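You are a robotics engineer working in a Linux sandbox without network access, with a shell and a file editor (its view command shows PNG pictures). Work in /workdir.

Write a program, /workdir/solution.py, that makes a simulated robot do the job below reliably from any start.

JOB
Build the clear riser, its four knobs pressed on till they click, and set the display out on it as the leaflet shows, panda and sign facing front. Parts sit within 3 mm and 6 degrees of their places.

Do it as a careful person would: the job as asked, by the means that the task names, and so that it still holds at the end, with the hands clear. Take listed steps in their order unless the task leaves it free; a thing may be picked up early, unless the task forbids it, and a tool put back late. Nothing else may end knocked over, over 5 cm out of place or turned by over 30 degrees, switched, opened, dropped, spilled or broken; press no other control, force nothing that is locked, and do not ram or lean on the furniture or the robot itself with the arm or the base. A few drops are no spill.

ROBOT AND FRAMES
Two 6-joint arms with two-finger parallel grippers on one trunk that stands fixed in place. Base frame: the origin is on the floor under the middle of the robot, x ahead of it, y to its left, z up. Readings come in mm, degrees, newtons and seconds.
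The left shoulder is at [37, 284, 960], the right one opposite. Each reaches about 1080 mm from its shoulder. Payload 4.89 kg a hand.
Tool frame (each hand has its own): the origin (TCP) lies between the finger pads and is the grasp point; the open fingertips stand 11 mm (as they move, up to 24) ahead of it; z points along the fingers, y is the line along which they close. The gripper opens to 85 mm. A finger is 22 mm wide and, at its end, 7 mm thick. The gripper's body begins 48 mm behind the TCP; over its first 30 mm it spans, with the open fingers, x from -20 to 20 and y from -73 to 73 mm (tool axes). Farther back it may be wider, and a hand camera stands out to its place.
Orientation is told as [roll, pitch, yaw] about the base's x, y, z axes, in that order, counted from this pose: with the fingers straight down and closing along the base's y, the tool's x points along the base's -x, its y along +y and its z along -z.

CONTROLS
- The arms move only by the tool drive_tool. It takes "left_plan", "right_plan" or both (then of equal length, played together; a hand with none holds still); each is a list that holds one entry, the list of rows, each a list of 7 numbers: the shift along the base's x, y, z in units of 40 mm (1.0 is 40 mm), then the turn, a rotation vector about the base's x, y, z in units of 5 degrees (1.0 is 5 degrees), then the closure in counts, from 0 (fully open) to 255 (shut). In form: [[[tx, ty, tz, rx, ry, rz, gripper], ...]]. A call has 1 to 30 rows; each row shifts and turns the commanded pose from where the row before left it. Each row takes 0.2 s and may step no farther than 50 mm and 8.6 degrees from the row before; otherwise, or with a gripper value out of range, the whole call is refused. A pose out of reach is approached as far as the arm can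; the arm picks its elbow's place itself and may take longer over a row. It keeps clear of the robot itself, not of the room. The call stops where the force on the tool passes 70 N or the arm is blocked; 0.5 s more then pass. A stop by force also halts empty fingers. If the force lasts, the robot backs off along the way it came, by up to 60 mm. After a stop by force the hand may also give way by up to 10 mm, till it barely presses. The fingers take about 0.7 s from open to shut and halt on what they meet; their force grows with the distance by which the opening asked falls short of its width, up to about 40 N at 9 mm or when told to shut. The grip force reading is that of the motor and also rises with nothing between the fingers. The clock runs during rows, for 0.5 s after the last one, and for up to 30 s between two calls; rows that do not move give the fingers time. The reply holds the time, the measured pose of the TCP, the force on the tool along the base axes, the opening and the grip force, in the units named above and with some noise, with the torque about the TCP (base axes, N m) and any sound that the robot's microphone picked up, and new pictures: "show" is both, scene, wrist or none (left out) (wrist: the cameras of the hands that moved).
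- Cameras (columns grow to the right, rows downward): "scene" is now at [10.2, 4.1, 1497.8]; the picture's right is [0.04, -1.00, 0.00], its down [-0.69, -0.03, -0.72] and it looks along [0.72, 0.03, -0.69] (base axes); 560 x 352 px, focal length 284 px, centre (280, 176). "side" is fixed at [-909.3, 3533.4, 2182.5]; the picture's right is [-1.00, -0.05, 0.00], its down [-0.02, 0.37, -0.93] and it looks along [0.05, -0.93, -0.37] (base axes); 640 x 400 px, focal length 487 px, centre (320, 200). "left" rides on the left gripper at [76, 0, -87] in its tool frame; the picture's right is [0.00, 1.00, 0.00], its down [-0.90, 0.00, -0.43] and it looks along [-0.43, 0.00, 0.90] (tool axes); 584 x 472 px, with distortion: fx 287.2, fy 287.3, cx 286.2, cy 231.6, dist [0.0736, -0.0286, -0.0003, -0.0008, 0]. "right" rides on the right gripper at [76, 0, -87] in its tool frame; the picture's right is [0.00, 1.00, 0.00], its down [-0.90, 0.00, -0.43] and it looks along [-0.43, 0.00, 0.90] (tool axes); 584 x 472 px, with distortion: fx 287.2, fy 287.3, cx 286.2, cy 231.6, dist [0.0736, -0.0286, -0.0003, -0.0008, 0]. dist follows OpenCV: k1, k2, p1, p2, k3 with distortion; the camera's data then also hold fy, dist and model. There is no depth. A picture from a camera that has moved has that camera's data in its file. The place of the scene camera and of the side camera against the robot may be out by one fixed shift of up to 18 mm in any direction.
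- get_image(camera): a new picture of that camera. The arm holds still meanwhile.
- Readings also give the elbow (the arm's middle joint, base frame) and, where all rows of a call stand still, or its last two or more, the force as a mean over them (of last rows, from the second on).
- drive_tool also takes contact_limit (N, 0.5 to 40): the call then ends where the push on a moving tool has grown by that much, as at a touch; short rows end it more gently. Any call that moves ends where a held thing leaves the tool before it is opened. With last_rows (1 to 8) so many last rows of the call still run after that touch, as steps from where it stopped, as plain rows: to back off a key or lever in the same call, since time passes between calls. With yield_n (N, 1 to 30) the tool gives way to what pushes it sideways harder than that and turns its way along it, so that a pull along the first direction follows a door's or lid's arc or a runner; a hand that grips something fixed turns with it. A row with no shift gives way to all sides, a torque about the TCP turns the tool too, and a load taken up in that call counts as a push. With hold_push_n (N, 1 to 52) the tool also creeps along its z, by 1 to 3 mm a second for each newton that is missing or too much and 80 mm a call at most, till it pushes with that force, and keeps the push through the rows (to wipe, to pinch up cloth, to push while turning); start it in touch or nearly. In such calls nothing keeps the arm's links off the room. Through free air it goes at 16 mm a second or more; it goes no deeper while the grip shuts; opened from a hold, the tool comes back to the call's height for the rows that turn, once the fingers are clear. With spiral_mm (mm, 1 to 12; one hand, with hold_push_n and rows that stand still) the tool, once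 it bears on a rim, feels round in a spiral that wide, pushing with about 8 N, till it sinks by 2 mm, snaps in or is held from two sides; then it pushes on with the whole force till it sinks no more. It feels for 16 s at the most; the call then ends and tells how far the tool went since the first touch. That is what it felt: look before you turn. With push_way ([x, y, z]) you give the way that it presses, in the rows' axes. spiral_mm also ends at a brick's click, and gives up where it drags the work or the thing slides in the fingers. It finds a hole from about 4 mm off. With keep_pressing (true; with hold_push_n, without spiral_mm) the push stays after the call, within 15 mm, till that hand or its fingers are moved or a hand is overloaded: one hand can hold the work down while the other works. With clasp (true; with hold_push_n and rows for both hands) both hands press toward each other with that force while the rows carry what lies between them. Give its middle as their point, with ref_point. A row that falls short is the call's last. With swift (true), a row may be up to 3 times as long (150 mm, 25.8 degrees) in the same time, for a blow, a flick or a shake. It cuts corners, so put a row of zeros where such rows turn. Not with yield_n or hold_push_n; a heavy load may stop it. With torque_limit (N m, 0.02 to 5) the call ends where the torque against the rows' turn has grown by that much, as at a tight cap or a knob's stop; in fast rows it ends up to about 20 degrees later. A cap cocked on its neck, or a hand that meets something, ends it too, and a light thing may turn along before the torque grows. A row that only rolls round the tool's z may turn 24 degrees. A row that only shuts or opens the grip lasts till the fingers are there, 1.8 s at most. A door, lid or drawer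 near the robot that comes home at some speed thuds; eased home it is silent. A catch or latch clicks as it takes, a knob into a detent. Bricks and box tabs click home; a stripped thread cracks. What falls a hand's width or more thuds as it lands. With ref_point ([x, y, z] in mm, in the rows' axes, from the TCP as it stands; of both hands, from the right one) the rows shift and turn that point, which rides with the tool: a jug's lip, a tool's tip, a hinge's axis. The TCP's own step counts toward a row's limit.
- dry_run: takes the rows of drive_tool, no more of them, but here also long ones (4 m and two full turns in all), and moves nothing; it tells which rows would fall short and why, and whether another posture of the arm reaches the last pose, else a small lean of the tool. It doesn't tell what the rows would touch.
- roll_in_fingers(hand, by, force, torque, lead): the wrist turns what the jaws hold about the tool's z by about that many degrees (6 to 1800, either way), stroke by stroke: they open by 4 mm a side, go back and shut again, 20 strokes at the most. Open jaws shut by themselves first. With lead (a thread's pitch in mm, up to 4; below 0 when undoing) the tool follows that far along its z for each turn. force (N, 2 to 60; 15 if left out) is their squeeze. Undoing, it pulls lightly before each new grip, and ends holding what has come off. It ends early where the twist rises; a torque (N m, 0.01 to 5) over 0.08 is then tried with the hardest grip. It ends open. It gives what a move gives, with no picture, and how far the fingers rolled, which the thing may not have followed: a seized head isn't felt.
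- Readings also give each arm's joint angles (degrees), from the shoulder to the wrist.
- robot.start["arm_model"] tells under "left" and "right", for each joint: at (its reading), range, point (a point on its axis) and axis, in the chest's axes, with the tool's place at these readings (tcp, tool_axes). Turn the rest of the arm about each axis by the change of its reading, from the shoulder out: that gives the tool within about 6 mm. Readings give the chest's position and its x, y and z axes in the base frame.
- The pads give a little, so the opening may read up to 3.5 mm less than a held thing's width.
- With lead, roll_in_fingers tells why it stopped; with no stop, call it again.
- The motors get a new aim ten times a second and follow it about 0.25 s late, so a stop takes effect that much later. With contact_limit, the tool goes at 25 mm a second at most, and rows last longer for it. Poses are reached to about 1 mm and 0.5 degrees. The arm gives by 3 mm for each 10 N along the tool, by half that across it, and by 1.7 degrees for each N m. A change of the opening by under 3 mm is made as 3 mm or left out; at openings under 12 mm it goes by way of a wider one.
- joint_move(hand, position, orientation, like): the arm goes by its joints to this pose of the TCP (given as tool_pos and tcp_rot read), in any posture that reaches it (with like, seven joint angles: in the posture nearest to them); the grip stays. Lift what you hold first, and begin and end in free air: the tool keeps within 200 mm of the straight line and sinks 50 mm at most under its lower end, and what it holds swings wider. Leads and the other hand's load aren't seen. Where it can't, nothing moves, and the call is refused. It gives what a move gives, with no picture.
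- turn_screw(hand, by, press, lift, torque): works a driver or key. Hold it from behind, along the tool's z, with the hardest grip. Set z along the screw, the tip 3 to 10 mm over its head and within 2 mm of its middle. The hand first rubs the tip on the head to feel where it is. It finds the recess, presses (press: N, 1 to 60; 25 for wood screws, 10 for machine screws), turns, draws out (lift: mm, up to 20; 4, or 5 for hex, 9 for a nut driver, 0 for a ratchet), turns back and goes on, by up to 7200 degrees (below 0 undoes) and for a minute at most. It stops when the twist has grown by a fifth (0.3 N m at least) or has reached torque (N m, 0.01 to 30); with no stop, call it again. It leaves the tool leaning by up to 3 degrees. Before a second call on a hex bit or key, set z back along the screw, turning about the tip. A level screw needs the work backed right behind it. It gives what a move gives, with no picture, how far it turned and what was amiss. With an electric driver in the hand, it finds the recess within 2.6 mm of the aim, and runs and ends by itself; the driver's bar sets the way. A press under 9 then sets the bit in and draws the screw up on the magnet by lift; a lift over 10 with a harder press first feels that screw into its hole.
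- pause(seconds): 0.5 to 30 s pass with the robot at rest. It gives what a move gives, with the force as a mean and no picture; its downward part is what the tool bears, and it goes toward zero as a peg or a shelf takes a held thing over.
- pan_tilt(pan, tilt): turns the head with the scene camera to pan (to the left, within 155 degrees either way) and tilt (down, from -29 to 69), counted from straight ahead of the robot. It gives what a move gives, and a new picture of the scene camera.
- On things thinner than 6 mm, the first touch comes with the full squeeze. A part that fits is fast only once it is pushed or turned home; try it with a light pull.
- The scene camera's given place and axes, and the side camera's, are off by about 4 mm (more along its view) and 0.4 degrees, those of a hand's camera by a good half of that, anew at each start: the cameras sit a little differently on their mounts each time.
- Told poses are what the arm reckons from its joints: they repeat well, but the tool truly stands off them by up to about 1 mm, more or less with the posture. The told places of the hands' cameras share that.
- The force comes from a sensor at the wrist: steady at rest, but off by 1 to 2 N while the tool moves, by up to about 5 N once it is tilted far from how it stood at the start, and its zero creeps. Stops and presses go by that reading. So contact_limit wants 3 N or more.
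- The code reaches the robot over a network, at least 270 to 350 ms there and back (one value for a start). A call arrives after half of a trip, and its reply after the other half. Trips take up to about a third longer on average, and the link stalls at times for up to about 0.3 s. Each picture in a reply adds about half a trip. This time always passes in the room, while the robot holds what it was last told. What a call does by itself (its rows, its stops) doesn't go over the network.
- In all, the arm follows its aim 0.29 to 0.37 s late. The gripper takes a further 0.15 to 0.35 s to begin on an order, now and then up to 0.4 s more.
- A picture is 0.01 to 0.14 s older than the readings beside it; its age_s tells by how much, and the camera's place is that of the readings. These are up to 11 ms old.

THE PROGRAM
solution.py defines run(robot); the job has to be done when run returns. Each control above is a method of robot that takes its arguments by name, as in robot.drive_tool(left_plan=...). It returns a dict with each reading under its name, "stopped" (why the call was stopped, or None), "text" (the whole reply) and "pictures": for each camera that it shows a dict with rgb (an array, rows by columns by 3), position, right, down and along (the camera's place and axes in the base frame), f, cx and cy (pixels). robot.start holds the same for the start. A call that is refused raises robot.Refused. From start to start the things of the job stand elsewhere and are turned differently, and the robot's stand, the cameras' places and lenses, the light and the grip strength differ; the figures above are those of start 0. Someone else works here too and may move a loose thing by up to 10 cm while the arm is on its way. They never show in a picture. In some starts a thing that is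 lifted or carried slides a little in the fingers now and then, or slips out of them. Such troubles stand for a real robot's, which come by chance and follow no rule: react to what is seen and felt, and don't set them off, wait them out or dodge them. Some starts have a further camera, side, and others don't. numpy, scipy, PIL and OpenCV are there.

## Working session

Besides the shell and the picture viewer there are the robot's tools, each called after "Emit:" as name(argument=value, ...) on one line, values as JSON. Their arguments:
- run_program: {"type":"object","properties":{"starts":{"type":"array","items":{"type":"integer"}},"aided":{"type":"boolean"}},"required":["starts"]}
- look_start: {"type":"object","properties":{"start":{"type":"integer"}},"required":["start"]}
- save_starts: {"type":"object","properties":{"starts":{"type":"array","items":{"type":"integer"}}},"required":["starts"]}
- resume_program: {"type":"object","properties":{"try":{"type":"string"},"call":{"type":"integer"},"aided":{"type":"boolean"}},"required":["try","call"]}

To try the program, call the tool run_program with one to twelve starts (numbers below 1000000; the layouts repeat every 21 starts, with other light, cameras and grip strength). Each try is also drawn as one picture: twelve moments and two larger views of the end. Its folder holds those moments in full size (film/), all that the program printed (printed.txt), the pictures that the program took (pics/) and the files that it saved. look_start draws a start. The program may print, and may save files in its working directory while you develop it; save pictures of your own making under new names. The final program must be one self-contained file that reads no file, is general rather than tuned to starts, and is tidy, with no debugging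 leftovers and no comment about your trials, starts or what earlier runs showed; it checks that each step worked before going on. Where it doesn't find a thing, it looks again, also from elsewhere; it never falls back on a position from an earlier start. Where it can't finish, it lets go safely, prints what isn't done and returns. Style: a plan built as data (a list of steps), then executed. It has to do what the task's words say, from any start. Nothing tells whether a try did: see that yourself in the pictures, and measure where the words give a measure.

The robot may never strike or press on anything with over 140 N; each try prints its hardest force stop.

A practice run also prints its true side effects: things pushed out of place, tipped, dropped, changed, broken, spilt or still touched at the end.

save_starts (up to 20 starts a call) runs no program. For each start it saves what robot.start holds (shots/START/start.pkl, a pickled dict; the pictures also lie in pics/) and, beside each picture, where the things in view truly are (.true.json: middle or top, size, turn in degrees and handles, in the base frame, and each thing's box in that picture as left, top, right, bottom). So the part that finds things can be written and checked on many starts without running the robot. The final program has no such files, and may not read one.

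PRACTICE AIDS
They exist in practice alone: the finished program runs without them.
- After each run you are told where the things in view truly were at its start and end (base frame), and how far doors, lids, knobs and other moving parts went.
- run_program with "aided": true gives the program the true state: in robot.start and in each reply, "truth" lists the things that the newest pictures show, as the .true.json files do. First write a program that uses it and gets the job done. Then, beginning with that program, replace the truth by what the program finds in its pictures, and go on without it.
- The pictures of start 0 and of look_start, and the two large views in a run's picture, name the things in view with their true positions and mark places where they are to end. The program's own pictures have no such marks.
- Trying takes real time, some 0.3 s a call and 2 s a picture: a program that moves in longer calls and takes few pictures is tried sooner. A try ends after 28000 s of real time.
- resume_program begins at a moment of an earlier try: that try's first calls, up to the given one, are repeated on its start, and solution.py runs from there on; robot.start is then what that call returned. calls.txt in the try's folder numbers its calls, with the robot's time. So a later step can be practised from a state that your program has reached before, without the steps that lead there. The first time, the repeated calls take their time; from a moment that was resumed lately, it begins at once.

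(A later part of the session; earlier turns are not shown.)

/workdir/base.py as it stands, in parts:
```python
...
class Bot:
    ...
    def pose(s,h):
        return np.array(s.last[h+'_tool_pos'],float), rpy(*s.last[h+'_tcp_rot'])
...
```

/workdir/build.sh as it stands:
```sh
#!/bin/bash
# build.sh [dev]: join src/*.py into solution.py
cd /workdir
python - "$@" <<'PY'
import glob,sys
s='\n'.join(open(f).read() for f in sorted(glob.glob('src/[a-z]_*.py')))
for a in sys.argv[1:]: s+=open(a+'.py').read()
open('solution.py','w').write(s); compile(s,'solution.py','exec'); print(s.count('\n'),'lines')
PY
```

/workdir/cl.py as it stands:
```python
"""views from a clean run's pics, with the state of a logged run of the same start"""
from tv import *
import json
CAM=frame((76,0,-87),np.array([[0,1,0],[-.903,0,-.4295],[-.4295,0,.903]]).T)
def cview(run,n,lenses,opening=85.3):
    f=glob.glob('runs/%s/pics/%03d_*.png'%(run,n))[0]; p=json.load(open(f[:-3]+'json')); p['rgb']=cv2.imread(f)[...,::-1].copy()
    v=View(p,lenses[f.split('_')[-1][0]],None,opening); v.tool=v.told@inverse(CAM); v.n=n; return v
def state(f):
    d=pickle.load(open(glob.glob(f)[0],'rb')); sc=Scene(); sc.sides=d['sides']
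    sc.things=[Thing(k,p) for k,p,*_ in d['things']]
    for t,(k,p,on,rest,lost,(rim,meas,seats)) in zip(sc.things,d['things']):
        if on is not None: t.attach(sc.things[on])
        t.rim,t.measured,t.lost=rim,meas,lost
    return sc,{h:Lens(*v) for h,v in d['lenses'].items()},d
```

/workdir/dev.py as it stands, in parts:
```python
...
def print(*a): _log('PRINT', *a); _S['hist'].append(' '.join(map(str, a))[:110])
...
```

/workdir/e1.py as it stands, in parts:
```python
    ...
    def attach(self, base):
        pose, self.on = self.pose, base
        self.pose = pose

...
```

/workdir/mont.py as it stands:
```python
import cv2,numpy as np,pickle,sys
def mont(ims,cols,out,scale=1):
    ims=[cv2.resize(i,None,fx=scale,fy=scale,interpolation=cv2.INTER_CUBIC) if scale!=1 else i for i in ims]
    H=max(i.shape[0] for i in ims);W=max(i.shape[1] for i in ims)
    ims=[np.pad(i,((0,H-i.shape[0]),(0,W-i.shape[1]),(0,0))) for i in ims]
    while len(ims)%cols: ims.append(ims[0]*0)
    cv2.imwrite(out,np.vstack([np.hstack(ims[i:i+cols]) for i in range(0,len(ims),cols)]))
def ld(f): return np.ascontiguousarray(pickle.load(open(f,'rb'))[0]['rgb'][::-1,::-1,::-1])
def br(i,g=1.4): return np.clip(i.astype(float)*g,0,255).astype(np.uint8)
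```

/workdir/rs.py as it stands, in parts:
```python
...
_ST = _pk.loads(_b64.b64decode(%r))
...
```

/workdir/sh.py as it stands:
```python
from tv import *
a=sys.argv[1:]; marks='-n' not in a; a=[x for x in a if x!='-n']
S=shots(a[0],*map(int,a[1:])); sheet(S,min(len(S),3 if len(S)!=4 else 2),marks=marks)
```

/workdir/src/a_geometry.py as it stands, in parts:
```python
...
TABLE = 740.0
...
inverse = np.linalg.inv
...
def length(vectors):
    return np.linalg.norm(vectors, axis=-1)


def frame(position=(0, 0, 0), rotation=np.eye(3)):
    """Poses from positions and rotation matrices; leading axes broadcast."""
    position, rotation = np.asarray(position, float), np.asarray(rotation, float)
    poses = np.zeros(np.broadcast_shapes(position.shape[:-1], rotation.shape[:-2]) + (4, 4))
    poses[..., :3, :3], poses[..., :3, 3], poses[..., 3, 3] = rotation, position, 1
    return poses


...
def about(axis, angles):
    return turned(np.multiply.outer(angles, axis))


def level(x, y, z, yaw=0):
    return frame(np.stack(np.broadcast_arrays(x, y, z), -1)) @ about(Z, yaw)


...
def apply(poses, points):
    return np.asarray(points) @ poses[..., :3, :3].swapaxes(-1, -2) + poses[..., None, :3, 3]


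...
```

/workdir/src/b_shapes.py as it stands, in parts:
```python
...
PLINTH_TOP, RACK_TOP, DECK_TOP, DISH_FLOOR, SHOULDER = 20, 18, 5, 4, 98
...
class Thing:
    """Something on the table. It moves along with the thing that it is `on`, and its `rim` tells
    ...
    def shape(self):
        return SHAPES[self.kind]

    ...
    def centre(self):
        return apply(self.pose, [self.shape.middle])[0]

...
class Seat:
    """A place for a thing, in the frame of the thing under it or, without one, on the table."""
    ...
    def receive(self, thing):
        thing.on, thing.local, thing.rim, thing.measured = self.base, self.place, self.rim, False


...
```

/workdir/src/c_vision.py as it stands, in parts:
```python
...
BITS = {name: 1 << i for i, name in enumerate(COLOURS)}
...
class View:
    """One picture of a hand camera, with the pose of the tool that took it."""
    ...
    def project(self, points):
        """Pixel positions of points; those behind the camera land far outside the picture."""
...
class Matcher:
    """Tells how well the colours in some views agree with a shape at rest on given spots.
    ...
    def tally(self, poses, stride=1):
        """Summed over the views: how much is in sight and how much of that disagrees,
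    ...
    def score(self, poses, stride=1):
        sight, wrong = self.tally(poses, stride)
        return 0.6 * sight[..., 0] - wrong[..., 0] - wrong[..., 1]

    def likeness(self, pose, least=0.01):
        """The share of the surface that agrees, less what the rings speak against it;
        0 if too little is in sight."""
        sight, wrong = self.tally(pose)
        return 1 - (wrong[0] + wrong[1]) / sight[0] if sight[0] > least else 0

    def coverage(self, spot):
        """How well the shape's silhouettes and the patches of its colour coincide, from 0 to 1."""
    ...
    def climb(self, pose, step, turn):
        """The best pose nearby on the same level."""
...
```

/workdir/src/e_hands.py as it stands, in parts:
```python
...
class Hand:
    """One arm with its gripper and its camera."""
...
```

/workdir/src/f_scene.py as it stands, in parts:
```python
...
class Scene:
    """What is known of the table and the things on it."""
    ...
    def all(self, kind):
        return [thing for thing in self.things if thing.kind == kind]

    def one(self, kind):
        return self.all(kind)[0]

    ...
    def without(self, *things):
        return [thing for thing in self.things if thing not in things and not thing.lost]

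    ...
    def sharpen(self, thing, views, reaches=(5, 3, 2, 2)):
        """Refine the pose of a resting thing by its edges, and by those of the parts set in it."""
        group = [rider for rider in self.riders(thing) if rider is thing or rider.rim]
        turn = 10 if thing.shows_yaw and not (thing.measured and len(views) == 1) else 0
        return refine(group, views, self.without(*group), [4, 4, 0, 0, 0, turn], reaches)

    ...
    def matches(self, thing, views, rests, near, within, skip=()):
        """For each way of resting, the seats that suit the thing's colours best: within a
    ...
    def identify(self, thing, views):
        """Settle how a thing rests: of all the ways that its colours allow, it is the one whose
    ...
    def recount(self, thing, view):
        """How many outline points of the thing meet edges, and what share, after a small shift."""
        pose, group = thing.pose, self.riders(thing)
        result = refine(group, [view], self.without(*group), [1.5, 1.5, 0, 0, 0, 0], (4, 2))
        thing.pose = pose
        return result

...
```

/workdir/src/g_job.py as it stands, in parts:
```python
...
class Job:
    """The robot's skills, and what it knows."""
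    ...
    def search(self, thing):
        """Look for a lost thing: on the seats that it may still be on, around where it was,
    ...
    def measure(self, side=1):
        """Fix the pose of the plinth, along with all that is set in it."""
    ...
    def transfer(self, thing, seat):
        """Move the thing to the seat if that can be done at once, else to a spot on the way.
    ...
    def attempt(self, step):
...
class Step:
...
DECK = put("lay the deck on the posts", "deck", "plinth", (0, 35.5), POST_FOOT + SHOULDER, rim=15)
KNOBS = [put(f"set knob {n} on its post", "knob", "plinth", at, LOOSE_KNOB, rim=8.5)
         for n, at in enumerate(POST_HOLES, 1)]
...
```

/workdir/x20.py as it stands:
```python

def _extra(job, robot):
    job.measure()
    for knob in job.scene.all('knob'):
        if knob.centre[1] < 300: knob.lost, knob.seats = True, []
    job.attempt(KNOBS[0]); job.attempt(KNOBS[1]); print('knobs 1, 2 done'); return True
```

```bash
cd /workdir && grep -B7 "slipped" runs/058_start175/log.txt | cut -c1-230; for f in runs/0{42,43,44,46,47,48,49,50,51}_*/log.txt; do [ -f $f ] && grep -B2 "knob slipped" $f | grep "#" | sed "s|^|$(echo $f | cut -d/ -f2) |" | cut -c1-200; done | head -30
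```

```text
 911.6   #55 l 22 d [-22.2   6.7 -31.7] g 150  -> [722.3, 259.8, 809.1] F [1.7, -0.8, 0.5] w 35.2 0.1 
 911.6   look p021_take_l 
 911.6   confirm knob True n 50 share 0.89 like 0.89 [745.6 259.6 750. ] -179.1 no truth
 913.4   #57 l 2 d [-1.3 -0.6  0. ] g 150  -> [721.6, 259.4, 809.5] F [1.8, -0.5, 0.2] w 35.2 0.0 
 916.3   #58 l 10 d [ -0.6  -0.2 -42.6] g 150 {'contact_limit': 6} -> [720.5, 259.5, 767.0] F [1.2, -0.7, 0.5] w 35.2 0.1 
 918.6   #59 l 4 d [0. 0. 0.] g 207  -> [720.4, 259.4, 767.0] F [1.2, -0.5, 0.3] w 19.2 18.2 
 920.6   #60 l 19 d [34.3  9.1 21.6] g 207  -> [725.5, 260.3, 792.8] F [0.7, -0.4, -0.2] w 16.4 0.0 stopped in row 5: the held thing left the tool; the commanded pose is now the measured one
 920.6 PRINT set knob 1 on its post: the knob slipped out of the fingers; trying again
--
 971.8   #76 l 8 d [ -3.6   8.4 -25.5] g 150  -> [740.0, 251.8, 815.4] F [0.4, -0.8, 0.2] w 34.8 0.0 
 971.8   look p029_take_l 
 971.8   confirm knob True n 45 share 0.92 like 0.70 [737.9 259.4 750. ] -80.3 no truth
 973.6   #78 l 2 d [-0.8 -0.1  0. ] g 150  -> [738.5, 252.2, 815.7] F [0.5, -0.7, -0.1] w 34.8 0.2 
 976.7   #79 l 11 d [  0.7  -0.5 -48.6] g 150 {'contact_limit': 6} -> [739.5, 251.2, 766.5] F [0.4, -0.6, 0.0] w 34.8 0.0 
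 979.2   #80 l 4 d [0. 0. 0.] g 207  -> [739.5, 251.2, 766.6] F [0.2, -0.6, -0.1] w 19.6 18.5 
 981.2   #81 l 30 d [ 0.5  7.9 54.4] g 207  -> [739.5, 251.1, 793.1] F [0.5, -0.7, -0.3] w 15.6 0.0 stopped in row 6: the held thing left the tool; the commanded pose is now the measured one
 981.2 PRINT set knob 1 on its post: the knob slipped out of the fingers; trying again
042_start127  671.7   #243 l 4 d [0. 0. 0.] g 204  -> [817.8, 275.5, 767.9] F [0.4, -0.6, 1.9] w 19.2 18.9 
042_start127  673.5   #244 l 30 d [  45.2 -321.1  153. ] g 204  -> [817.4, 275.8, 849.7] F [0.4, -0.1, 1.5] w 17.2 0.1 stopped in row 5: the held thing left the tool; the commanded pose is now the mea
042_start130  736.7   #274 l 4 d [0. 0. 0.] g 204  -> [835.8, 481.5, 766.6] F [0.6, -0.2, 0.9] w 20.0 19.6 
042_start130  739.2   #275 l 30 d [ -26.8 -387.9  130.7] g 204  -> [831.7, 423.5, 848.0] F [0.5, -0.4, 0.2] w 17.2 0.0 stopped in row 9: the held thing left the tool; the commanded pose is now the mea
046_start138  740.2   #281 r 30 d [ 122.5 -385.8  139.3] g 204  -> [848.7, -38.1, 908.1] F [0.7, 1.5, -0.6] w 19.5 17.6 
046_start138  741.8   #282 r 9 d [  33.  -103.9   13.7] g 204  -> [864.4, -88.1, 920.0] F [0.4, 1.6, 0.1] w 16.8 0.1 stopped in row 4: the held thing left the tool; the commanded pose is now the measu
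051_start148 1271.1   #581 l 4 d [0. 0. 0.] g 204  -> [921.9, 270.9, 768.0] F [0.3, 0.0, 0.2] w 19.6 19.2 
051_start148 1272.8   #582 l 16 d [-44.5 -67.8 154.2] g 204  -> [922.3, 270.7, 839.6] F [-0.4, 0.5, -0.1] w 16.8 0.0 stopped in row 5: the held thing left the tool; the commanded pose is now the measu
051_start153  710.8   #273 l 4 d [0. 0. 0.] g 204  -> [854.4, 323.5, 766.9] F [0.7, -0.5, 1.2] w 19.6 18.2 
051_start153  714.6   #274 l 17 d [ -50.9 -167.2  140.7] g 204  -> [812.7, 189.5, 907.2] F [1.4, 0.1, 0.7] w 17.3 0.1 heard: thud | stopped in row 15: the held thing left the tool; the commanded pose 
051_start154  690.2   #249 l 4 d [0. 0. 0.] g 204  -> [802.6, 261.7, 768.9] F [-0.1, 0.4, 0.1] w 20.0 18.2 
051_start154  692.5   #250 l 30 d [  55.9 -328.2  153. ] g 204  -> [802.5, 261.5, 882.2] F [-0.8, 0.2, -0.7] w 16.4 0.1 stopped in row 7: the held thing left the tool; the commanded pose is now the me
```

```bash
cd /workdir
cat > x21.py <<'EOF'

def _extra(job, robot):
    _S['budget'] = 1500
    job.measure()
    sc = job.scene; pl = sc.one('plinth'); K = sorted(sc.all('knob'), key=lambda k: k.centre[1])
    K[1].pose = level(680.3, 279.9, TABLE)
    T = min(sc.all('truffle'), key=lambda t: length(t.centre - pl.centre))
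    moved = []
    for t, at in ((K[0], (-80, 5)), (K[1], (166, 35)), (T, (45, 0))):
        seat = Seat(pl, level(*at, PLINTH_TOP))
        def act(job):
            if t.on is pl: return True
            job.transfer(t, seat); return False
        job.attempt(Step('hide ' + t.kind, act)); moved.append(t)
    job.attempt(DECK)
    for t, off in zip(moved, ((-60, 40), (30, -70), (-80, -30))):
        t.attach(None); t.pose = level(*(t.centre[:2] + off), TABLE); t.lost, t.seats = True, []
    _ST['step'] = KNOBS[0].title
EOF
python rs.py 055_start175 98 x21
```

```text
2334 lines
resume at call 781 lay the deck on the posts
```

Emit:
resume_program(try="054_start175", call=213, aided=true)

```text
start 175: the program ran to its end; ended at 1212 s after 206 calls; force stops 0; side effects: none; picture: runs/059_start175/film.png
truly, at the start (base frame, mm): riser plinth middle [865.0, -21.0, 756.0], turned -91.0 degrees; riser post middle [902.0, 451.0, 801.0], turned -87.0 degrees; riser post middle [904.0, 403.0, 801.0], turned -87.0 degrees; riser post middle [907.0, 355.0, 801.0], turned -87.0 degrees; riser post middle [909.0, 307.0, 801.0], turned -87.0 degrees; clear riser deck middle [678.0, 46.0, 755.0], turned -94.0 degrees; small cocoa tub middle [788.0, -397.0, 784.0], turned -48.0 degrees; small cocoa tub middle [656.0, -419.0, 784.0], turned -171.0 degrees; panda ornament middle [871.0, -351.0, 780.0], turned 104.0 degrees; oblong sweet dish middle [1058.0, -297.0, 750.0], turned 175.0 degrees; foil truffle middle [943.0, -277.0, 750.0], turned -143.0 degrees; foil truffle middle [1013.0, -386.0, 750.0], turned -180.0 degrees; foil truffle middle [912.0, -417.0, 750.0], turned -93.0 degrees; roast sample tin middle [694.0, 343.0, 771.0],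 turned 82.0 degrees; roast sample tin middle [696.0, 276.0, 771.0], turned -31.0 degrees; roast sample tin middle [807.0, 493.0, 771.0], turned -12.0 degrees
truly, at the end (base frame, mm): riser plinth middle [806.0, 18.0, 756.0], turned -91.0 degrees; riser post middle [802.0, -145.0, 803.0], turned -121.0 degrees; riser post middle [805.0, 182.0, 803.0], turned -106.0 degrees; riser post middle [878.0, -145.0, 803.0], turned -151.0 degrees; clear riser deck middle [842.0, 18.0, 860.0], turned -91.0 degrees; small cocoa tub middle [788.0, -397.0, 784.0], turned -48.0 degrees; small cocoa tub middle [656.0, -419.0, 784.0], turned -171.0 degrees; panda ornament middle [871.0, -351.0, 780.0], turned 104.0 degrees; oblong sweet dish middle [1058.0, -297.0, 750.0], turned 175.0 degrees; foil truffle middle [1013.0, -386.0, 750.0], turned -180.0 degrees; foil truffle middle [912.0, -417.0, 750.0], turned -93.0 degrees; roast sample tin middle [701.0, 410.0, 771.0], turned 81.0 degrees; roast sample tin middle [652.0, 310.0, 771.0], turned -31.0 degrees; roast sample tin middle [770.0, -270.0, 771.0], turned -72.0 degrees; cocoa sign middle [745.0, -90.0, 790.0], turned -90.0 degrees; riser knob middle [840.0, -148.0, 769.0], turned -71.0 degrees
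2 setbacks; ['Stopped there is no way to reach the knob']
```

```bash
cd /workdir && grep -E "discover|identify|PRINT|STEP" runs/059_start175/log.txt | cut -c1-170 | head -50; grep -E "plan " runs/059_start175/log.txt | awk '!s[$1]++' | cut -c1-170;  ls runs/059_start175/*.pkl | sed 's/.*\///; s/.pkl//' | tr '\n' ' '
```

```text
 554.8 STEP hide knob call 5
 588.6 STEP hide knob call 17
 604.9 PRINT hide knob: the knob is not where it was; trying again
 622.8   discover knob True upright like 0.61 [804.  258.8 740. ] 0.0 err [-1.  -0.2 -0. ] yaw 0.0 tilt 0.0/0 0.4s
 644.4   identify knob True upright [804.1 259.  740. ] 0.0 err [-0.9 -0.  -0. ] yaw 0.0 tilt 0.0/0 1.9s
 661.0 PRINT hide knob: the knob slipped out of the fingers; trying again
 677.3   discover knob True upright like 0.48 [800.4 259.4 740. ] 0.0 err [-0.6 -0.6 -0. ] yaw -0.0 tilt 0.0/0 0.4s
 698.9   identify knob True upright [800.8 259.6 740. ] 0.0 err [-0.2 -0.4 -0. ] yaw -0.0 tilt 0.0/0 1.9s
 735.5 STEP hide truffle call 71
 770.4 STEP lay the deck on the posts call 84
 821.7 STEP set knob 1 on its post call 104
 839.8   discover truffle True lying 0 like 0.71 [796.5 -28.  770.8] 13.3 err [-1.1  1.3  0.8] yaw 0.0 tilt 90.0/0 0.4s
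 861.4   identify truffle True upright [806.5 -26.8 760. ] -0.0 err [-0.5  0.2 -0.3] yaw -0.0 tilt 0.0/0 2.7s
 880.7   discover knob True lying 0 like 0.00 [ 834.4 -140.4  770. ] -54.4 no truth 0.4s
 902.2   identify knob True upright [ 839.7 -149.   760. ] -0.0 no truth 1.6s
 922.7   discover knob True lying 0 like 0.00 [815.5 101.4 770. ] -137.4 err [-31.1 243.4   1. ] yaw -0.0 tilt 90.0/0 0.4s
 944.1   identify knob True lying 0 [817.1 105.6 770. ] -125.1 err [-28.1 246.3   1. ] yaw 0.0 tilt 90.0/0 1.6s
1019.3   identify orange tin True upright [651.3 309.2 740. ] 0.0 err [-0.7 -0.8 -0.2] yaw 0.0 tilt 0.0/0 0.5s
1093.6   identify yellow tin True upright [700.5 409.5 740. ] 0.0 err [-0.5 -0.5 -0.2] yaw -0.0 tilt 0.0/0 0.5s
1175.6   identify blue tin True upright [ 770.3 -269.9  740. ] 0.0 err [ 0.3  0.1 -0.2] yaw -0.0 tilt 0.0/0 0.7s
1211.0 PRINT Stopped there is no way to reach the knob
1211.0 PRINT GRADE BAD post far y0 t0; BAD tin far y0 t0; BAD tin far y0 t0; BAD tin far y0 t0; BAD knob far y0 t0; BAD knob far y0 t0; BAD knob far y0 t0; BAD knob far y
 554.8   plan knob upright [911.8 246.5 740. ] -> [810.9  98.4 760. ] L c0.3 w20 o35 | lean 0 roll 18 spare 57 | lean 0 roll 13 spare 108 0.4s
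 588.6   plan knob upright [680.3 279.9 740. ] -> [ 839.2 -147.4  760. ] R c6.3 w20 o35 | lean 5 roll -5 spare 12 | lean 5 roll 11 spare 120 0.3s
 644.4   plan knob upright [804.1 259.  740. ] -> [ 839.2 -147.4  760. ] L c12.9 w20 o35 | lean 40 roll 76 spare 184 | lean 40 roll 113 spare 49 0.3s
 698.9   plan knob upright [800.8 259.6 740. ] -> [ 839.2 -147.4  760. ] L c12.9 w20 o35 | lean 40 roll 75 spare 187 | lean 40 roll 113 spare 49 0.3s
 735.5   plan truffle upright [ 943.  -276.2  740. ] -> [805.4 -26.6 760. ] R c0.3 w21 o36 | lean 0 roll 1 spare 31 | lean 0 roll 4 spare 82 0.4s
 770.4   plan deck upright [622.7  44.4 740. ] -> [842.1  17.5 845. ] L c5.5 w4 o19 | lean 25 roll 103 spare 255 | lean 25 roll 101 spare 26 0.1s
 944.1   plan orange tin upright [745.7  73.8 746. ] -> [650. 310. 740.] L c1.1 w36 o51 | lean 5 roll 17 spare 177 | lean 5 roll 13 spare 348 0.5s
1019.3   plan yellow tin upright [746.3 143.8 746. ] -> [700. 410. 740.] L c1.1 w36 o51 | lean 5 roll -4 spare 208 | lean 5 roll -12 spare 310 0.5s
1093.6   plan blue tin upright [745.2   4.  746. ] -> [ 770. -270.  740.] R c1.8 w36 o51 | lean 0 roll 23 spare 118 | lean 0 roll 16 spare 200 0.4s
end endtruth p001_look_at_ends_l p002_look_at_ends_l p003_take_l p004_set_down_l p005_check_l p006_take_r p007_take_r p008_lookouts_l p009_lookouts_l p010_lookouts_l p011_examine_l p012_examine_l p013_examine_l p014_examine_l p015_take_l p016_lookouts_l p017_lookouts_l p018_lookouts_l p019_examine_l p020_examine_l p021_examine_l p022_examine_l p023_take_l p024_set_down_l p025_check_l p026_take_r p027_set_down_r p028_check_r p029_look_at_ends_l p030_look_at_ends_l p031_take_l p032_set_down_l p033_look_at_ends_l p034_look_at_ends_l p035_lookouts_r p036_lookouts_r p037_lookouts_r p038_examine_r p039_examine_r p040_examine_r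 p041_examine_r p042_lookouts_r p043_lookouts_r p044_lookouts_r p045_examine_r p046_examine_r p047_examine_r p048_examine_r p049_lookouts_l p050_lookouts_l p051_lookouts_l p052_examine_l p053_examine_l p054_examine_l p055_examine_l p056_take_l p057_examine_l p058_examine_l p059_examine_l p060_examine_l p061_take_l p062_examine_l p063_examine_l p064_examine_l p065_examine_l p066_take_r p067_examine_r p068_examine_r p069_examine_r p070_examine_r 
```

```bash
cd /workdir && python sh.py 059_start175 52 53 54 55 && awk '/^class View/,/^def table_grid/' src/c_vision.py | sed -n 1,120p; sed -n 1,45p src/c_vision.py
```

```text
class View:
    """One picture of a hand camera, with the pose of the tool that took it."""

    def __init__(self, picture, lens, tool, opening):
        self.picture, self.lens, self.tool, self.opening = picture, lens, tool, opening
        self.rgb = cv2.GaussianBlur(picture["rgb"].astype(np.float32), (0, 0), 0.7)
        self.size = np.array(self.rgb.shape[1::-1])
        left, _, right = np.linalg.svd([picture[axis] for axis in ("right", "down", "along")])
        self.told = frame(picture["position"], (left @ right).T)
        self.correct()

    def correct(self):
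        self.camera = nudged(self.told, self.lens.error[:6])
        self.eye = place_of(self.camera)

    def project(self, points):
        """Pixel positions of points; those behind the camera land far outside the picture."""
        picture, local = self.picture, (points - self.eye) @ self.camera[:3, :3]
        x, y = (local[..., i] / np.maximum(local[..., 2], 1) for i in (0, 1))
        k1, k2, p1, p2, k3 = picture["dist"]
        r = np.minimum(x * x + y * y, 2)
        gain, zoom = 1 + r * (k1 + r * (k2 + r * k3)), 1 + self.lens.error[6] / 100
        u = (x * gain + 2 * p1 * x * y + p2 * (r + 2 * x * x)) * picture["f"] * zoom
        v = (y * gain + 2 * p2 * x * y + p1 * (r + 2 * y * y)) * picture["fy"] * zoom
        return np.stack([u + picture["cx"] - 0.5, v + picture["cy"] - 0.5], -1)

    def lookup(self, image, pixels):
        """The nearest pixels' values; what lies outside gets the value of the border."""
        index = np.clip(pixels + 0.5, 0, self.size - 1).astype(np.int32)
        return image[index[..., 1], index[..., 0]]

    def cover(self, mask, pose, part):
        points = apply(pose, part.points)
        points = points[(points - self.eye) @ self.camera[:3, 2] > 10]
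        if len(points):
            corners = self.project(points).round().astype(np.int32)
            cv2.fillConvexPoly(mask, cv2.convexHull(corners), 1)

    @cached_property
    def own_hand(self):
        mask = np.zeros(self.rgb.shape[:2], np.uint8)
        mask[[0, -1]] = mask[:, [0, -1]] = 1
        for part in finger_parts(self.opening) + [PALM]:
            self.cover(mask, self.tool, part)
        return mask

    def hidden(self, others=(), thing=None):
        """The pixels that show the hand, or other things that may hide the thing or pass for it."""
        mask = self.own_hand.copy()
        for other in others:
            hides = {"solid": True, "print": True, "line": other.rides_on(thing),
                     "support": thing and thing.shape.radius > 90 and not thing.rides_on(other)}
            for part in other.shape.parts:
                if hides.get(part.role):
                    self.cover(mask, other.pose, part)
        return cv2.dilate(mask, square(5)) > 0

    def veiled(self, others):
        """The pixels in which the deck, once it is on its posts, pales whatever is below it."""
        mask = np.zeros(self.rgb.shape[:2], np.uint8)
        for deck in [other for other in others if other.kind == "deck" and other.on]:
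            for part in deck.shape.parts:
                self.cover(mask, deck.pose, part)
        return mask > 0

    def behind(self, other, thing):
        """Whether a small thing stands wholly beyond another one."""
        far, near = (length(apply(item.pose, item.shape.points)[:, :2] - self.eye[:2])
                     for item in (other, thing))
        return other.kind in PORTABLE and far.min() > near.max()

    @cached_property
    def colours(self):
        """For each pixel, the bits of all the colours that it might be."""
        balanced = (self.rgb / self.lens.grey).astype(np.float32)
        hue, saturation, value = cv2.split(cv2.cvtColor(balanced, cv2.COLOR_RGB2HSV))
        grey = balanced.mean(-1)
        also = {"line": grey > 1.1 * backdrop(grey, 7) + 0.02,
                "gleam": grey > 1.3 * backdrop(grey, 13),
                "rim": saturation > backdrop(saturation, 13) + 0.17}
        bits = np.zeros(hue.shape, np.int32)
        for name, (hues, saturations, values) in COLOURS.items():
            match = ((hue - hues[0]) % 360 <= hues[1] - hues[0]) & also.get(name, True)
            match &= (saturation >= saturations[0]) & (saturation <= saturations[1])
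            match &= (value >= values[0]) & (value <= values[1])
            if name in also:
                match = cv2.dilate(match.astype(np.uint8), square(9 if name == "gleam" else 3)) > 0
            bits[match] |= BITS[name]
        return bits


def table_grid(spacing):

# -------------------------------------------------------------------------------------- vision

# Ranges of hue, saturation and value, in a picture balanced so that the table is (1, 1, 1).
COLOURS = {
    "table": ((-60, 300), (0, 0.14), (0.4, 1.7)),
    "wood": ((22, 37), (0.33, 0.8), (0.25, 1.9)),
    "yellow": ((38, 58), (0.4, 1), (0.5, 9)),
    "orange": ((9, 27), (0.55, 1), (0.5, 9)),
    "blue": ((205, 238), (0.28, 1), (0.25, 9)),
    "green": ((140, 200), (0.14, 1), (0.08, 0.9)),
    "red": ((-14, 12), (0.4, 1), (0.15, 1.4)),
    "foil": ((105, 153), (0.55, 1), (0.1, 9)),
    "lawn": ((58, 110), (0.3, 1), (0.12, 1.3)),
    "purple": ((-75, 20), (0.13, 0.6), (0.15, 1.1)),
    "brass": ((34, 60), (0.45, 1), (0.15, 9)),
    "rim": ((18, 42), (0.25, 1), (0.5, 9)),
    "paper": ((25, 70), (0.055, 0.32), (0.5, 9)),
    "label": ((25, 60), (0.15, 0.62), (0.4, 9)),
    "glare": ((-60, 300), (0, 0.2), (1.5, 9)),
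    "black": ((-60, 300), (0, 1), (0, 0.4)),
    "gleam": ((-60, 300), (0, 0.4), (0.8, 9)),
    "line": ((-60, 300), (0, 0.5), (0.5, 9)),
}
BITS = {name: 1 << i for i, name in enumerate(COLOURS)}
HIDDEN, VEILED = 1 << len(COLOURS), 2 << len(COLOURS)


def bits_of(part):
    return sum(BITS[name] for name in part.colour.split())


def square(size):
    return np.ones((size, size), np.uint8)


def backdrop(image, size):
    """The image without its bright streaks and specks that are narrower than so many pixels."""
    return cv2.morphologyEx(image, cv2.MORPH_OPEN, square(size))


@dataclass
class Lens:
    """Corrections to a hand camera: shift (3), turn (3), focal length in percent; table colour."""
    error: np.ndarray = field(default_factory=lambda: np.zeros(7))
```

View /workdir/v/a.png

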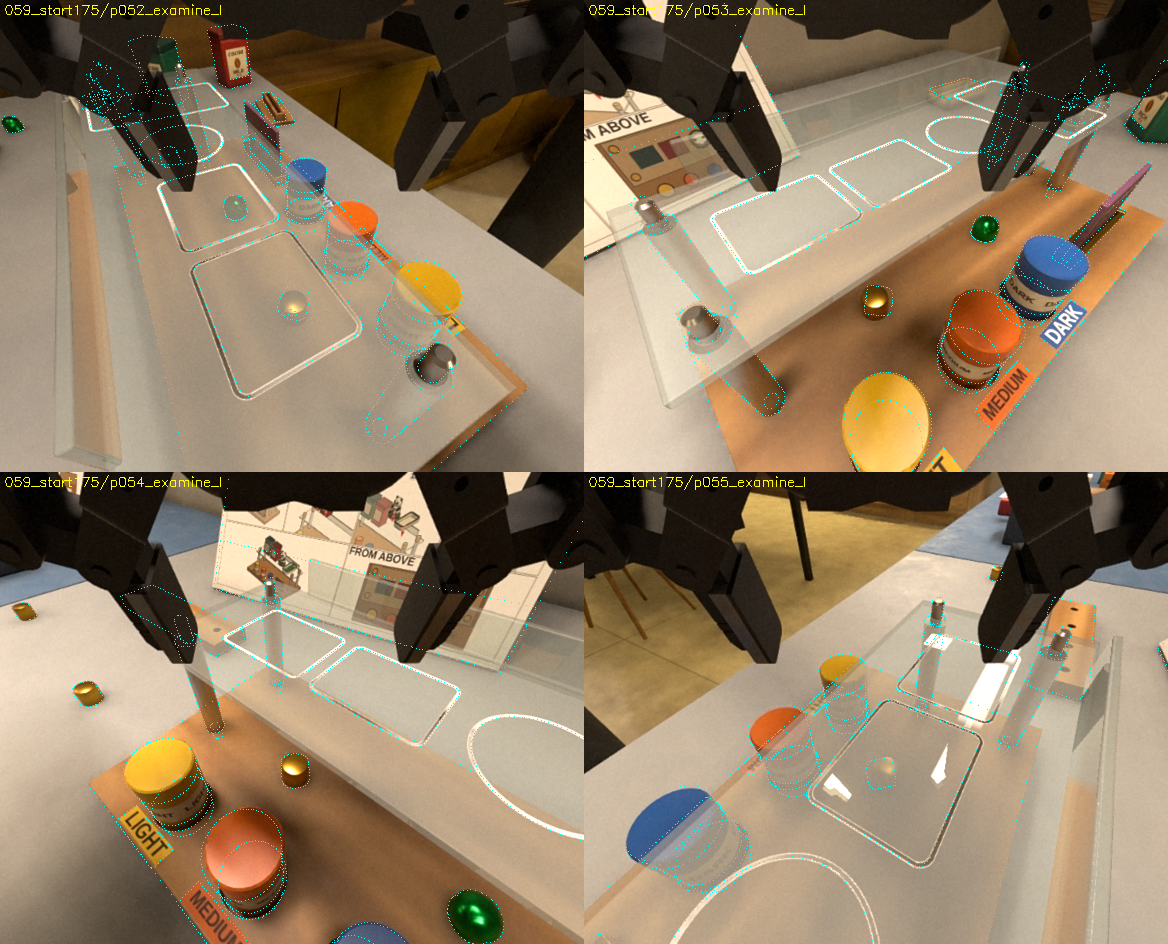

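```bash
cd /workdir && cat tv.py | head -30; cat > t80.py <<'EOF'
from cl import *
def views(run,ns):
    V=[]
    for n in ns:
        f=glob.glob(f'runs/{run}/p{n:03d}_*.pkl')[0]; sc,L,d=state(f); p=dict(d['picture']); p['rgb']=cv2.imdecode(p['rgb'],1)
        V.append(View(p,L[f[-5]],d['tool'],d['opening']))
    return sc,V
if __name__=='__main__':
    sc,V=views('059_start175',range(52,56))
    t=min(sc.all('knob'),key=lambda k:length(k.centre-(811,98,769))); pl=sc.one('plinth')
    S=sc.matches(t,V,t.shape.rests,t.centre,t.shape.radius+10)
    for s in S+[Seat(pl,level(-80,5,PLINTH_TOP))]:
        s.receive(t); m=Matcher(t,V,sc.without(t),t.rest); sp=t.pose@inverse(m.rest)
        print(t.rest,t.centre,'like %.2f score %.3f cov %.2f'%(m.likeness(sp),m.score(sp),m.coverage(sp)),m.tally(sp),[sc.recount(t,v) for v in V])
    ims=[]
    for v in V[1:3]:
        u=v.project(t.centre).astype(int); im=v.picture['rgb'].copy(); mk=im.copy(); mk[v.colours&BITS['brass']>0]=(0,255,255)
        ims+=[cv2.resize(x[u[1]-35:u[1]+35,u[0]-35:u[0]+35],None,fx=4,fy=4,interpolation=0) for x in (im,mk)]
    cv2.imwrite('v/b.png',np.hstack(ims)[...,::-1])
EOF
python t80.py
```

```text
"""offline helpers"""
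import glob,pickle,time,sys
for _f in sorted(glob.glob('/workdir/src/[a-z]_*.py')): exec(compile(open(_f).read(),_f,'exec'))
from mont import mont,br
np.set_printoptions(precision=1,suppress=True,linewidth=190)
def toolof(r,h): return frame(r[h+'_tool_pos'],Rotation.from_euler('xyz',r[h+'_tcp_rot'],degrees=True).as_matrix()@np.diag([-1.,1,-1]))
def load(f,h,lens):
    p,T,r=pickle.load(open(f,'rb'))
    if h+'_tool_pos' in r: v=View(p,lens,toolof(r,h),r[h+'_grip_width'])
    else:
        v=View(p,lens,None,85); v.tool=v.told@inverse(frame((76,0,-87),np.array([[0,1,0],[-.903,0,-.4295],[-.4295,0,.903]]).T))
    v.truth=T or []; v.hand=h; v.name=f; return v
def survey_views(d,pat='s[012]'):
    L={'left':Lens(),'right':Lens()}; V=[]
    for h in L:
        vs=[load(f,h,L[h]) for f in sorted(glob.glob(f'{d}/{pat}{h[0]}.pkl'))]; L[h].grey=balance(vs); V+=vs
    return V,L
def draw(v,things,g=1.3,k=1,hid=False):
    im=br(v.picture['rgb'][...,::-1],g).copy()
    if hid: m=v.hidden(); im[m&~(cv2.erode(m.astype(np.uint8),np.ones((3,3)))>0)]=(255,0,255)
    if k!=1: im=cv2.resize(im,None,fx=k,fy=k,interpolation=cv2.INTER_CUBIC)
    for t in things:
        P=contour(v,[t])[0]
        for u in ((v.project(P)+.5)*k-.5).round().astype(int):
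            if 0<=u[0]<im.shape[1] and 0<=u[1]<im.shape[0]: im[u[1],u[0]]=(255,255,0)
    return im[::-1,::-1].copy()
def crop(v,t,size=200,g=1.4,things=None,kmax=5):
    uv=v.project(apply(t.pose,t.shape.points)); m=(uv.max(0)+uv.min(0))/2; k=min(kmax,(size-10)/(np.ptp(uv,axis=0).max()+10)); c=size/2
    im=br(cv2.warpAffine(v.picture['rgb'][...,::-1],np.array([[-k,0,c+k*m[0]],[0,-k,c+k*m[1]]]),(size,size),flags=cv2.INTER_CUBIC),g).copy()
    for o in things or [t]:
upright [814.5  98.  769. ] like 0.54 score 0.046 cov 0.62 (array([0.3, 0.3]), array([0.1, 0. ])) [(np.int64(26), np.float64(0.65)), (np.int64(40), np.float64(1.0)), (np.int64(37), np.float64(0.925)), (np.int64(7), np.float64(0.175))]
upside down [815.5  96.5 769.1] like 0.56 score 0.039 cov 0.65 (array([0.2, 0.2]), array([0.1, 0. ])) [(np.int64(9), np.float64(0.16363636363636364)), (np.int64(13), np.float64(0.24074074074074073)), (np.int64(14), np.float64(0.25925925925925924)), (np.int64(11), np.float64(0.2))]
lying 0 [812.4  97.4 770. ] like 0.62 score 0.033 cov 0.69 (array([0.2, 0.1]), array([0.1, 0. ])) [(np.int64(20), np.float64(0.37735849056603776)), (np.int64(15), np.float64(0.375)), (np.int64(24), np.float64(0.5853658536585366)), (np.int64(4), np.float64(0.1))]
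upright [810.9  98.3 769. ] like 0.40 score 0.001 cov 0.60 (array([0.3, 0.3]), array([0.2, 0. ])) [(np.int64(29), np.float64(0.725)), (np.int64(40), np.float64(1.0)), (np.int64(38), np.float64(0.95)), (np.int64(8), np.float64(0.2))]
```

View /workdir/v/b.png

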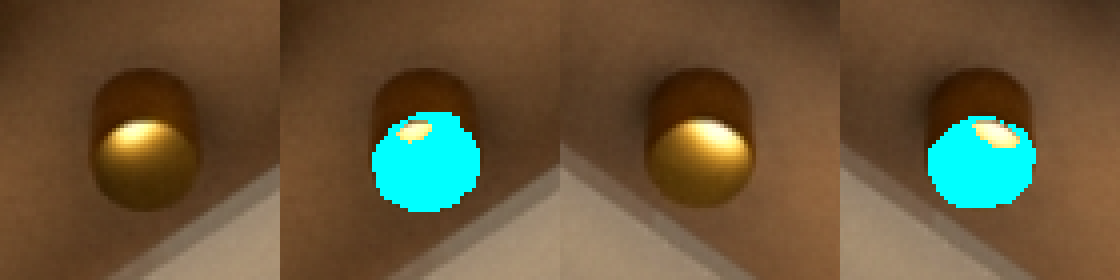

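```bash
cd /workdir && cat > t81.py <<'EOF'
from t80 import *
import re,os
cases=[]
for lg in sorted(glob.glob('runs/0[2-5]*/log.txt')):
    L=open(lg).read().split('\n'); pics=[]
    for l in L:
        m=re.search(r'look p(\d+)_examine',l)
        if m: pics.append(int(m[1]))
        m=re.search(r'identify (knob|truffle) (\w+) ([a-z 0]+) \[\s*(\S+)\s+(\S+)\s+(\S+?)\s*\](.*)',l)
        if m and float(m[6])>757 and float(m[6])<790: cases.append((lg.split('/')[1],pics[-4:],m[1],m[3],np.array([float(x) for x in m.group(4,5,6)]),m[7]))
for run,ns,kind,rest,p,err in cases:
    try: sc,V=views(run,ns)
    except Exception as e: continue
    pl=sc.one('plinth')
    if (abs(apply(inverse(pl.pose),[p])[0,:2])>(190,95)).any(): continue
    t=min(sc.all(kind),key=lambda k:length(k.centre-p)); t.lost=False; out=[]
    for seat in sc.matches(t,V,t.shape.rests,t.centre,t.shape.radius+10):
        seat.receive(t); m=Matcher(t,V,sc.without(t),t.rest)
        for t.pose in frame(t.centre)@about(Z,np.arange(0,360,30 if t.lies else 360))@frame(-t.centre)@t.pose:
            t.pose=m.climb(t.pose@inverse(m.rest),3,0)@m.rest; sc.sharpen(t,V,(5,3,2))
            c,s=np.transpose([sc.recount(t,v) for v in V]); out.append((c@s,m.coverage(t.pose@inverse(m.rest)),t.rest))
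    print(run,ns[0],kind,'logged',rest,err[-22:],'|',*['e%d %s %.0f/%.2f;'%(e,(b:=max(out,key=lambda o:o[0]*o[1]**e))[2],b[0],b[1]) for e in (0,2,6) if out],flush=True)
EOF
timeout 500 python t81.py
```

```text
023_start19 184 knob logged upright  0.0 no truth 2.0s | e0 upside down 76/0.79; e2 upright 74/0.83; e6 upright 74/0.83;
023_start19 193 knob logged upright  0.0 no truth 2.5s | e0 upright 76/0.84; e2 upright 76/0.84; e6 upright 76/0.84;
023_start19 202 knob logged upright  0.0 no truth 2.1s | e0 upright 73/0.84; e2 upright 73/0.84; e6 upright 73/0.84;
057_start175 6 knob logged upside down  -180.0 no truth 2.9s | e0 upside down 75/0.69; e2 upside down 75/0.69; e6 upside down 75/0.69;
058_start175 13 knob logged upside down  -180.0 no truth 2.9s | e0 upside down 64/0.68; e2 upside down 64/0.68; e6 upside down 64/0.68;
059_start175 38 truffle logged upright w -0.0 tilt 0.0/0 2.7s | e0 upright 162/0.80; e2 upright 162/0.80; e6 upright 162/0.80;
059_start175 45 knob logged upright  -0.0 no truth 1.6s | e0 lying 0 19/0.59; e2 lying 0 19/0.59; e6 lying 0 13/0.66;
059_start175 52 knob logged lying 0 w 0.0 tilt 90.0/0 1.6s | e0 lying 0 37/0.63; e2 lying 0 32/0.68; e6 lying 0 32/0.68;
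```

```bash
cd /workdir && cat > t82.py <<'EOF'
from t80 import *
for ns,p in ((range(52,56),(811,98,769)),(range(45,49),(839,-147,769))):
    sc,V=views('059_start175',ns)
    t=min(sc.all('knob'),key=lambda k:length(k.centre-p)); t.lost=False; s0=t.seat
    print('start',t.centre)
    for seat in sc.matches(t,V,t.shape.rests,t.centre,t.shape.radius+10):
        seat.receive(t); m=Matcher(t,V,sc.without(t),t.rest); a=t.centre
        t.pose=m.climb(t.pose@inverse(m.rest),3,0)@m.rest; b=t.centre; sc.sharpen(t,V,(5,3,2))
        c,s=np.transpose([sc.recount(t,v) for v in V]); print(t.rest,a,b,t.centre,'%.0f %.2f'%(c@s,m.coverage(t.pose@inverse(m.rest))),c)
        seat.receive(t); sc.sharpen(t,V,(8,5,3,2))
        c,s=np.transpose([sc.recount(t,v) for v in V]); print('   no climb',t.centre,'%.0f %.2f'%(c@s,m.coverage(t.pose@inverse(m.rest))),c)
    s0.receive(t); print(sc.identify(t,V),t.rest,t.centre)
EOF
python t82.py
```

```text
start [808.9  95.4 770. ]
upright [814.5  98.  769. ] [814.5  98.  769. ] [811.3  97.9 769. ] 87 0.62 [25. 40. 35.  6.]
   no climb [811.3  97.9 769. ] 88 0.62 [26. 40. 35.  6.]
upside down [815.5  96.5 769.1] [815.5  96.5 769.1] [816.   95.9 769.1] 10 0.64 [ 6. 12. 16.  9.]
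   no climb [815.1  97.6 769.1] 10 0.67 [ 9. 16. 10. 10.]
lying 0 [812.4  97.4 770. ] [813.1 100.  770. ] [811.9  98.3 770. ] 25 0.68 [27. 18. 13.  4.]
   no climb [812.   98.3 770. ] 33 0.69 [28. 25. 15.  2.]
True upright [811.3  97.9 769. ]
start [ 839.6 -147.7  770. ]
lying 0 [ 841.4 -147.9  770. ] [ 841.4 -147.9  770. ] [ 840.1 -149.2  770. ] 27 0.68 [ 9. 12. 22. 22.]
   no climb [ 839.4 -149.9  770. ] 23 0.64 [ 8. 14. 20. 19.]
upside down [ 846.  -142.5  769.1] [ 846.  -142.5  769.1] [ 845.7 -143.5  769.1] 10 0.41 [ 6.  4. 17. 14.]
   no climb [ 845.7 -143.7  769.1] 11 0.42 [ 5.  4. 18. 14.]
upright [ 846.  -142.5  769. ] [ 846.  -142.5  769. ] [ 848.1 -142.3  769. ] 8 0.38 [ 5.  4. 16.  5.]
   no climb [ 847.8 -142.6  769. ] 9 0.39 [ 6.  5. 16.  5.]
True lying 0 [ 839.5 -148.4  770. ]
```

```bash
cd /workdir && cat > t83.py <<'EOF'
from t80 import *
for ns,p in ((range(45,49),(839,-147,769)),(range(52,56),(811,98,769)))*2:
    sc,V=views('059_start175',ns)
    t=min(sc.all('knob'),key=lambda k:length(k.centre-p)); t.lost=False; s0=t.seat
    print('start',t.centre,[(Thing('knob',s.pose).rest,Thing('knob',s.pose).centre) for s in sc.matches(t,V,t.shape.rests,t.centre,t.shape.radius+10)])
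    print(sc.identify(t,V),t.rest,t.centre)
EOF
python t83.py; python t83.py | head -4; awk '/^def template/,/^class Matcher/' src/c_vision.py; awk '/^def refine/,/^def best_fit/' src/c_vision.py
```

```text
start [ 839.6 -147.7  770. ] [('lying 0', array([ 840.4, -147. ,  770. ])), ('upright', array([ 840. , -147.5,  769. ]))]
True upright [ 839.7 -149.   769. ]
start [808.9  95.4 770. ] [('upright', array([818.5, 103.5, 769. ])), ('upside down', array([818.5, 103.5, 769.1])), ('lying 0', array([812.4,  97.4, 770. ]))]
True lying 0 [811.3  98.  770. ]
start [ 839.6 -147.7  770. ] [('lying 0', array([ 841.4, -147.9,  770. ])), ('upright', array([ 846.5, -143. ,  769. ])), ('upside down', array([ 846. , -142.5,  769.1]))]
True lying 0 [ 840.1 -149.2  770. ]
start [808.9  95.4 770. ] [('lying 0', array([812.6,  97.7, 770. ])), ('upright', array([818.5, 103.5, 769. ])), ('upside down', array([818.5, 103.5, 769.1]))]
True lying 0 [811.3  98.  770. ]
start [ 839.6 -147.7  770. ] [('lying 0', array([ 840.4, -147. ,  770. ])), ('upright', array([ 840. , -147.5,  769. ]))]
True upright [ 839.7 -149.   769. ]
start [808.9  95.4 770. ] [('upright', array([818.5, 103.5, 769. ])), ('upside down', array([818.5, 103.5, 769.1])), ('lying 0', array([812.4,  97.4, 770. ]))]
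True lying 0 [811.3  98.  770. ]
def template(shape, rest):
    """The shape resting on level ground: its pose, sample points on its surface and on rings
    around it, their colours, which are on the surface, and their weights from each direction."""
    pose = shape.resting(rest)
    points, normals, bits = shape.samples
    body = apply(pose, shape.points)
    corners = body[ConvexHull(body[:, :2]).vertices] * (1, 1, 0)
    ring = trace(corners, length(corners - np.roll(corners, 1, 0)).sum() / 40)
    outward = np.cross(np.roll(ring, -1, 0) - np.roll(ring, 1, 0), Z)
    ring += outward / length(outward)[:, None] * (5 + shape.radius / 25)
    ring = np.vstack([ring, ring + min(body[:, 2].max(), 90) * Z]) if shape.solids else ring[:0]
    ways = SKY @ pose[:3, :3]
    weights, ring_weights = (ways @ normals.T).clip(min=0), np.ones((len(ways), len(ring)))
    for part in shape.solids:
        weights *= ~part.crossed(points, ways[:, None], 0, 1e3)
        ring_weights *= ~part.crossed(apply(inverse(pose), ring), ways[:, None], -1e3, 1e3)
    return (pose, np.vstack([apply(pose, points), ring]),
            np.r_[bits, np.full(len(ring), bits_of(shape.parts[0]))],
            np.arange(len(points) + len(ring)) < len(points), np.c_[weights, ring_weights])


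class Matcher:
def refine(things, views, others, spread, reaches=(5, 3, 2, 2)):
    """Move the first thing, which bears the rest, so that all outlines meet the edges in the views.

    `spread` tells how far it may be off along and about the base's axes; 0 holds that motion
    fixed. Returns how many outline points then lie on an edge, and what share that is of those
    in sight."""
    spread = np.array(spread, float)
    free = spread > 0
    base, start, middle = things[0], things[0].pose, things[0].centre
    masks = [view.hidden([other for other in others if not view.behind(other, base)], base)
             for view in views]

    def motion(values):
        change = np.zeros(6)
        change[free] = values * spread[free]
        return nudged(frame(), change, middle)

    values = np.zeros(free.sum())
    for reach in reaches:
        sightings = [edges(view, things, mask, reach) for view, mask in zip(views, masks)]
        undo = inverse(motion(values))

        def residuals(guess):
            moved = motion(guess) @ undo
            return np.concatenate([misfit(view, apply(moved, points), *rest)
                                   for view, (points, *rest) in zip(views, sightings)])

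        values = least_squares(lambda guess: np.r_[residuals(guess), guess * reach / 4], values,
                               loss="cauchy", f_scale=reach / 4, max_nfev=12).x
        base.pose = motion(values) @ start
    agreeing = (abs(residuals(values)) < 0.8).sum()
    in_sight = sum((~view.lookup(mask, view.project(contour(view, things)[0]))).sum()
                   for view, mask in zip(views, masks))
    return agreeing, agreeing / max(in_sight, 1)


def best_fit(thing, starts, views, others, least=0.5, spread=(3, 3, 4, 3, 3, 3)):
```

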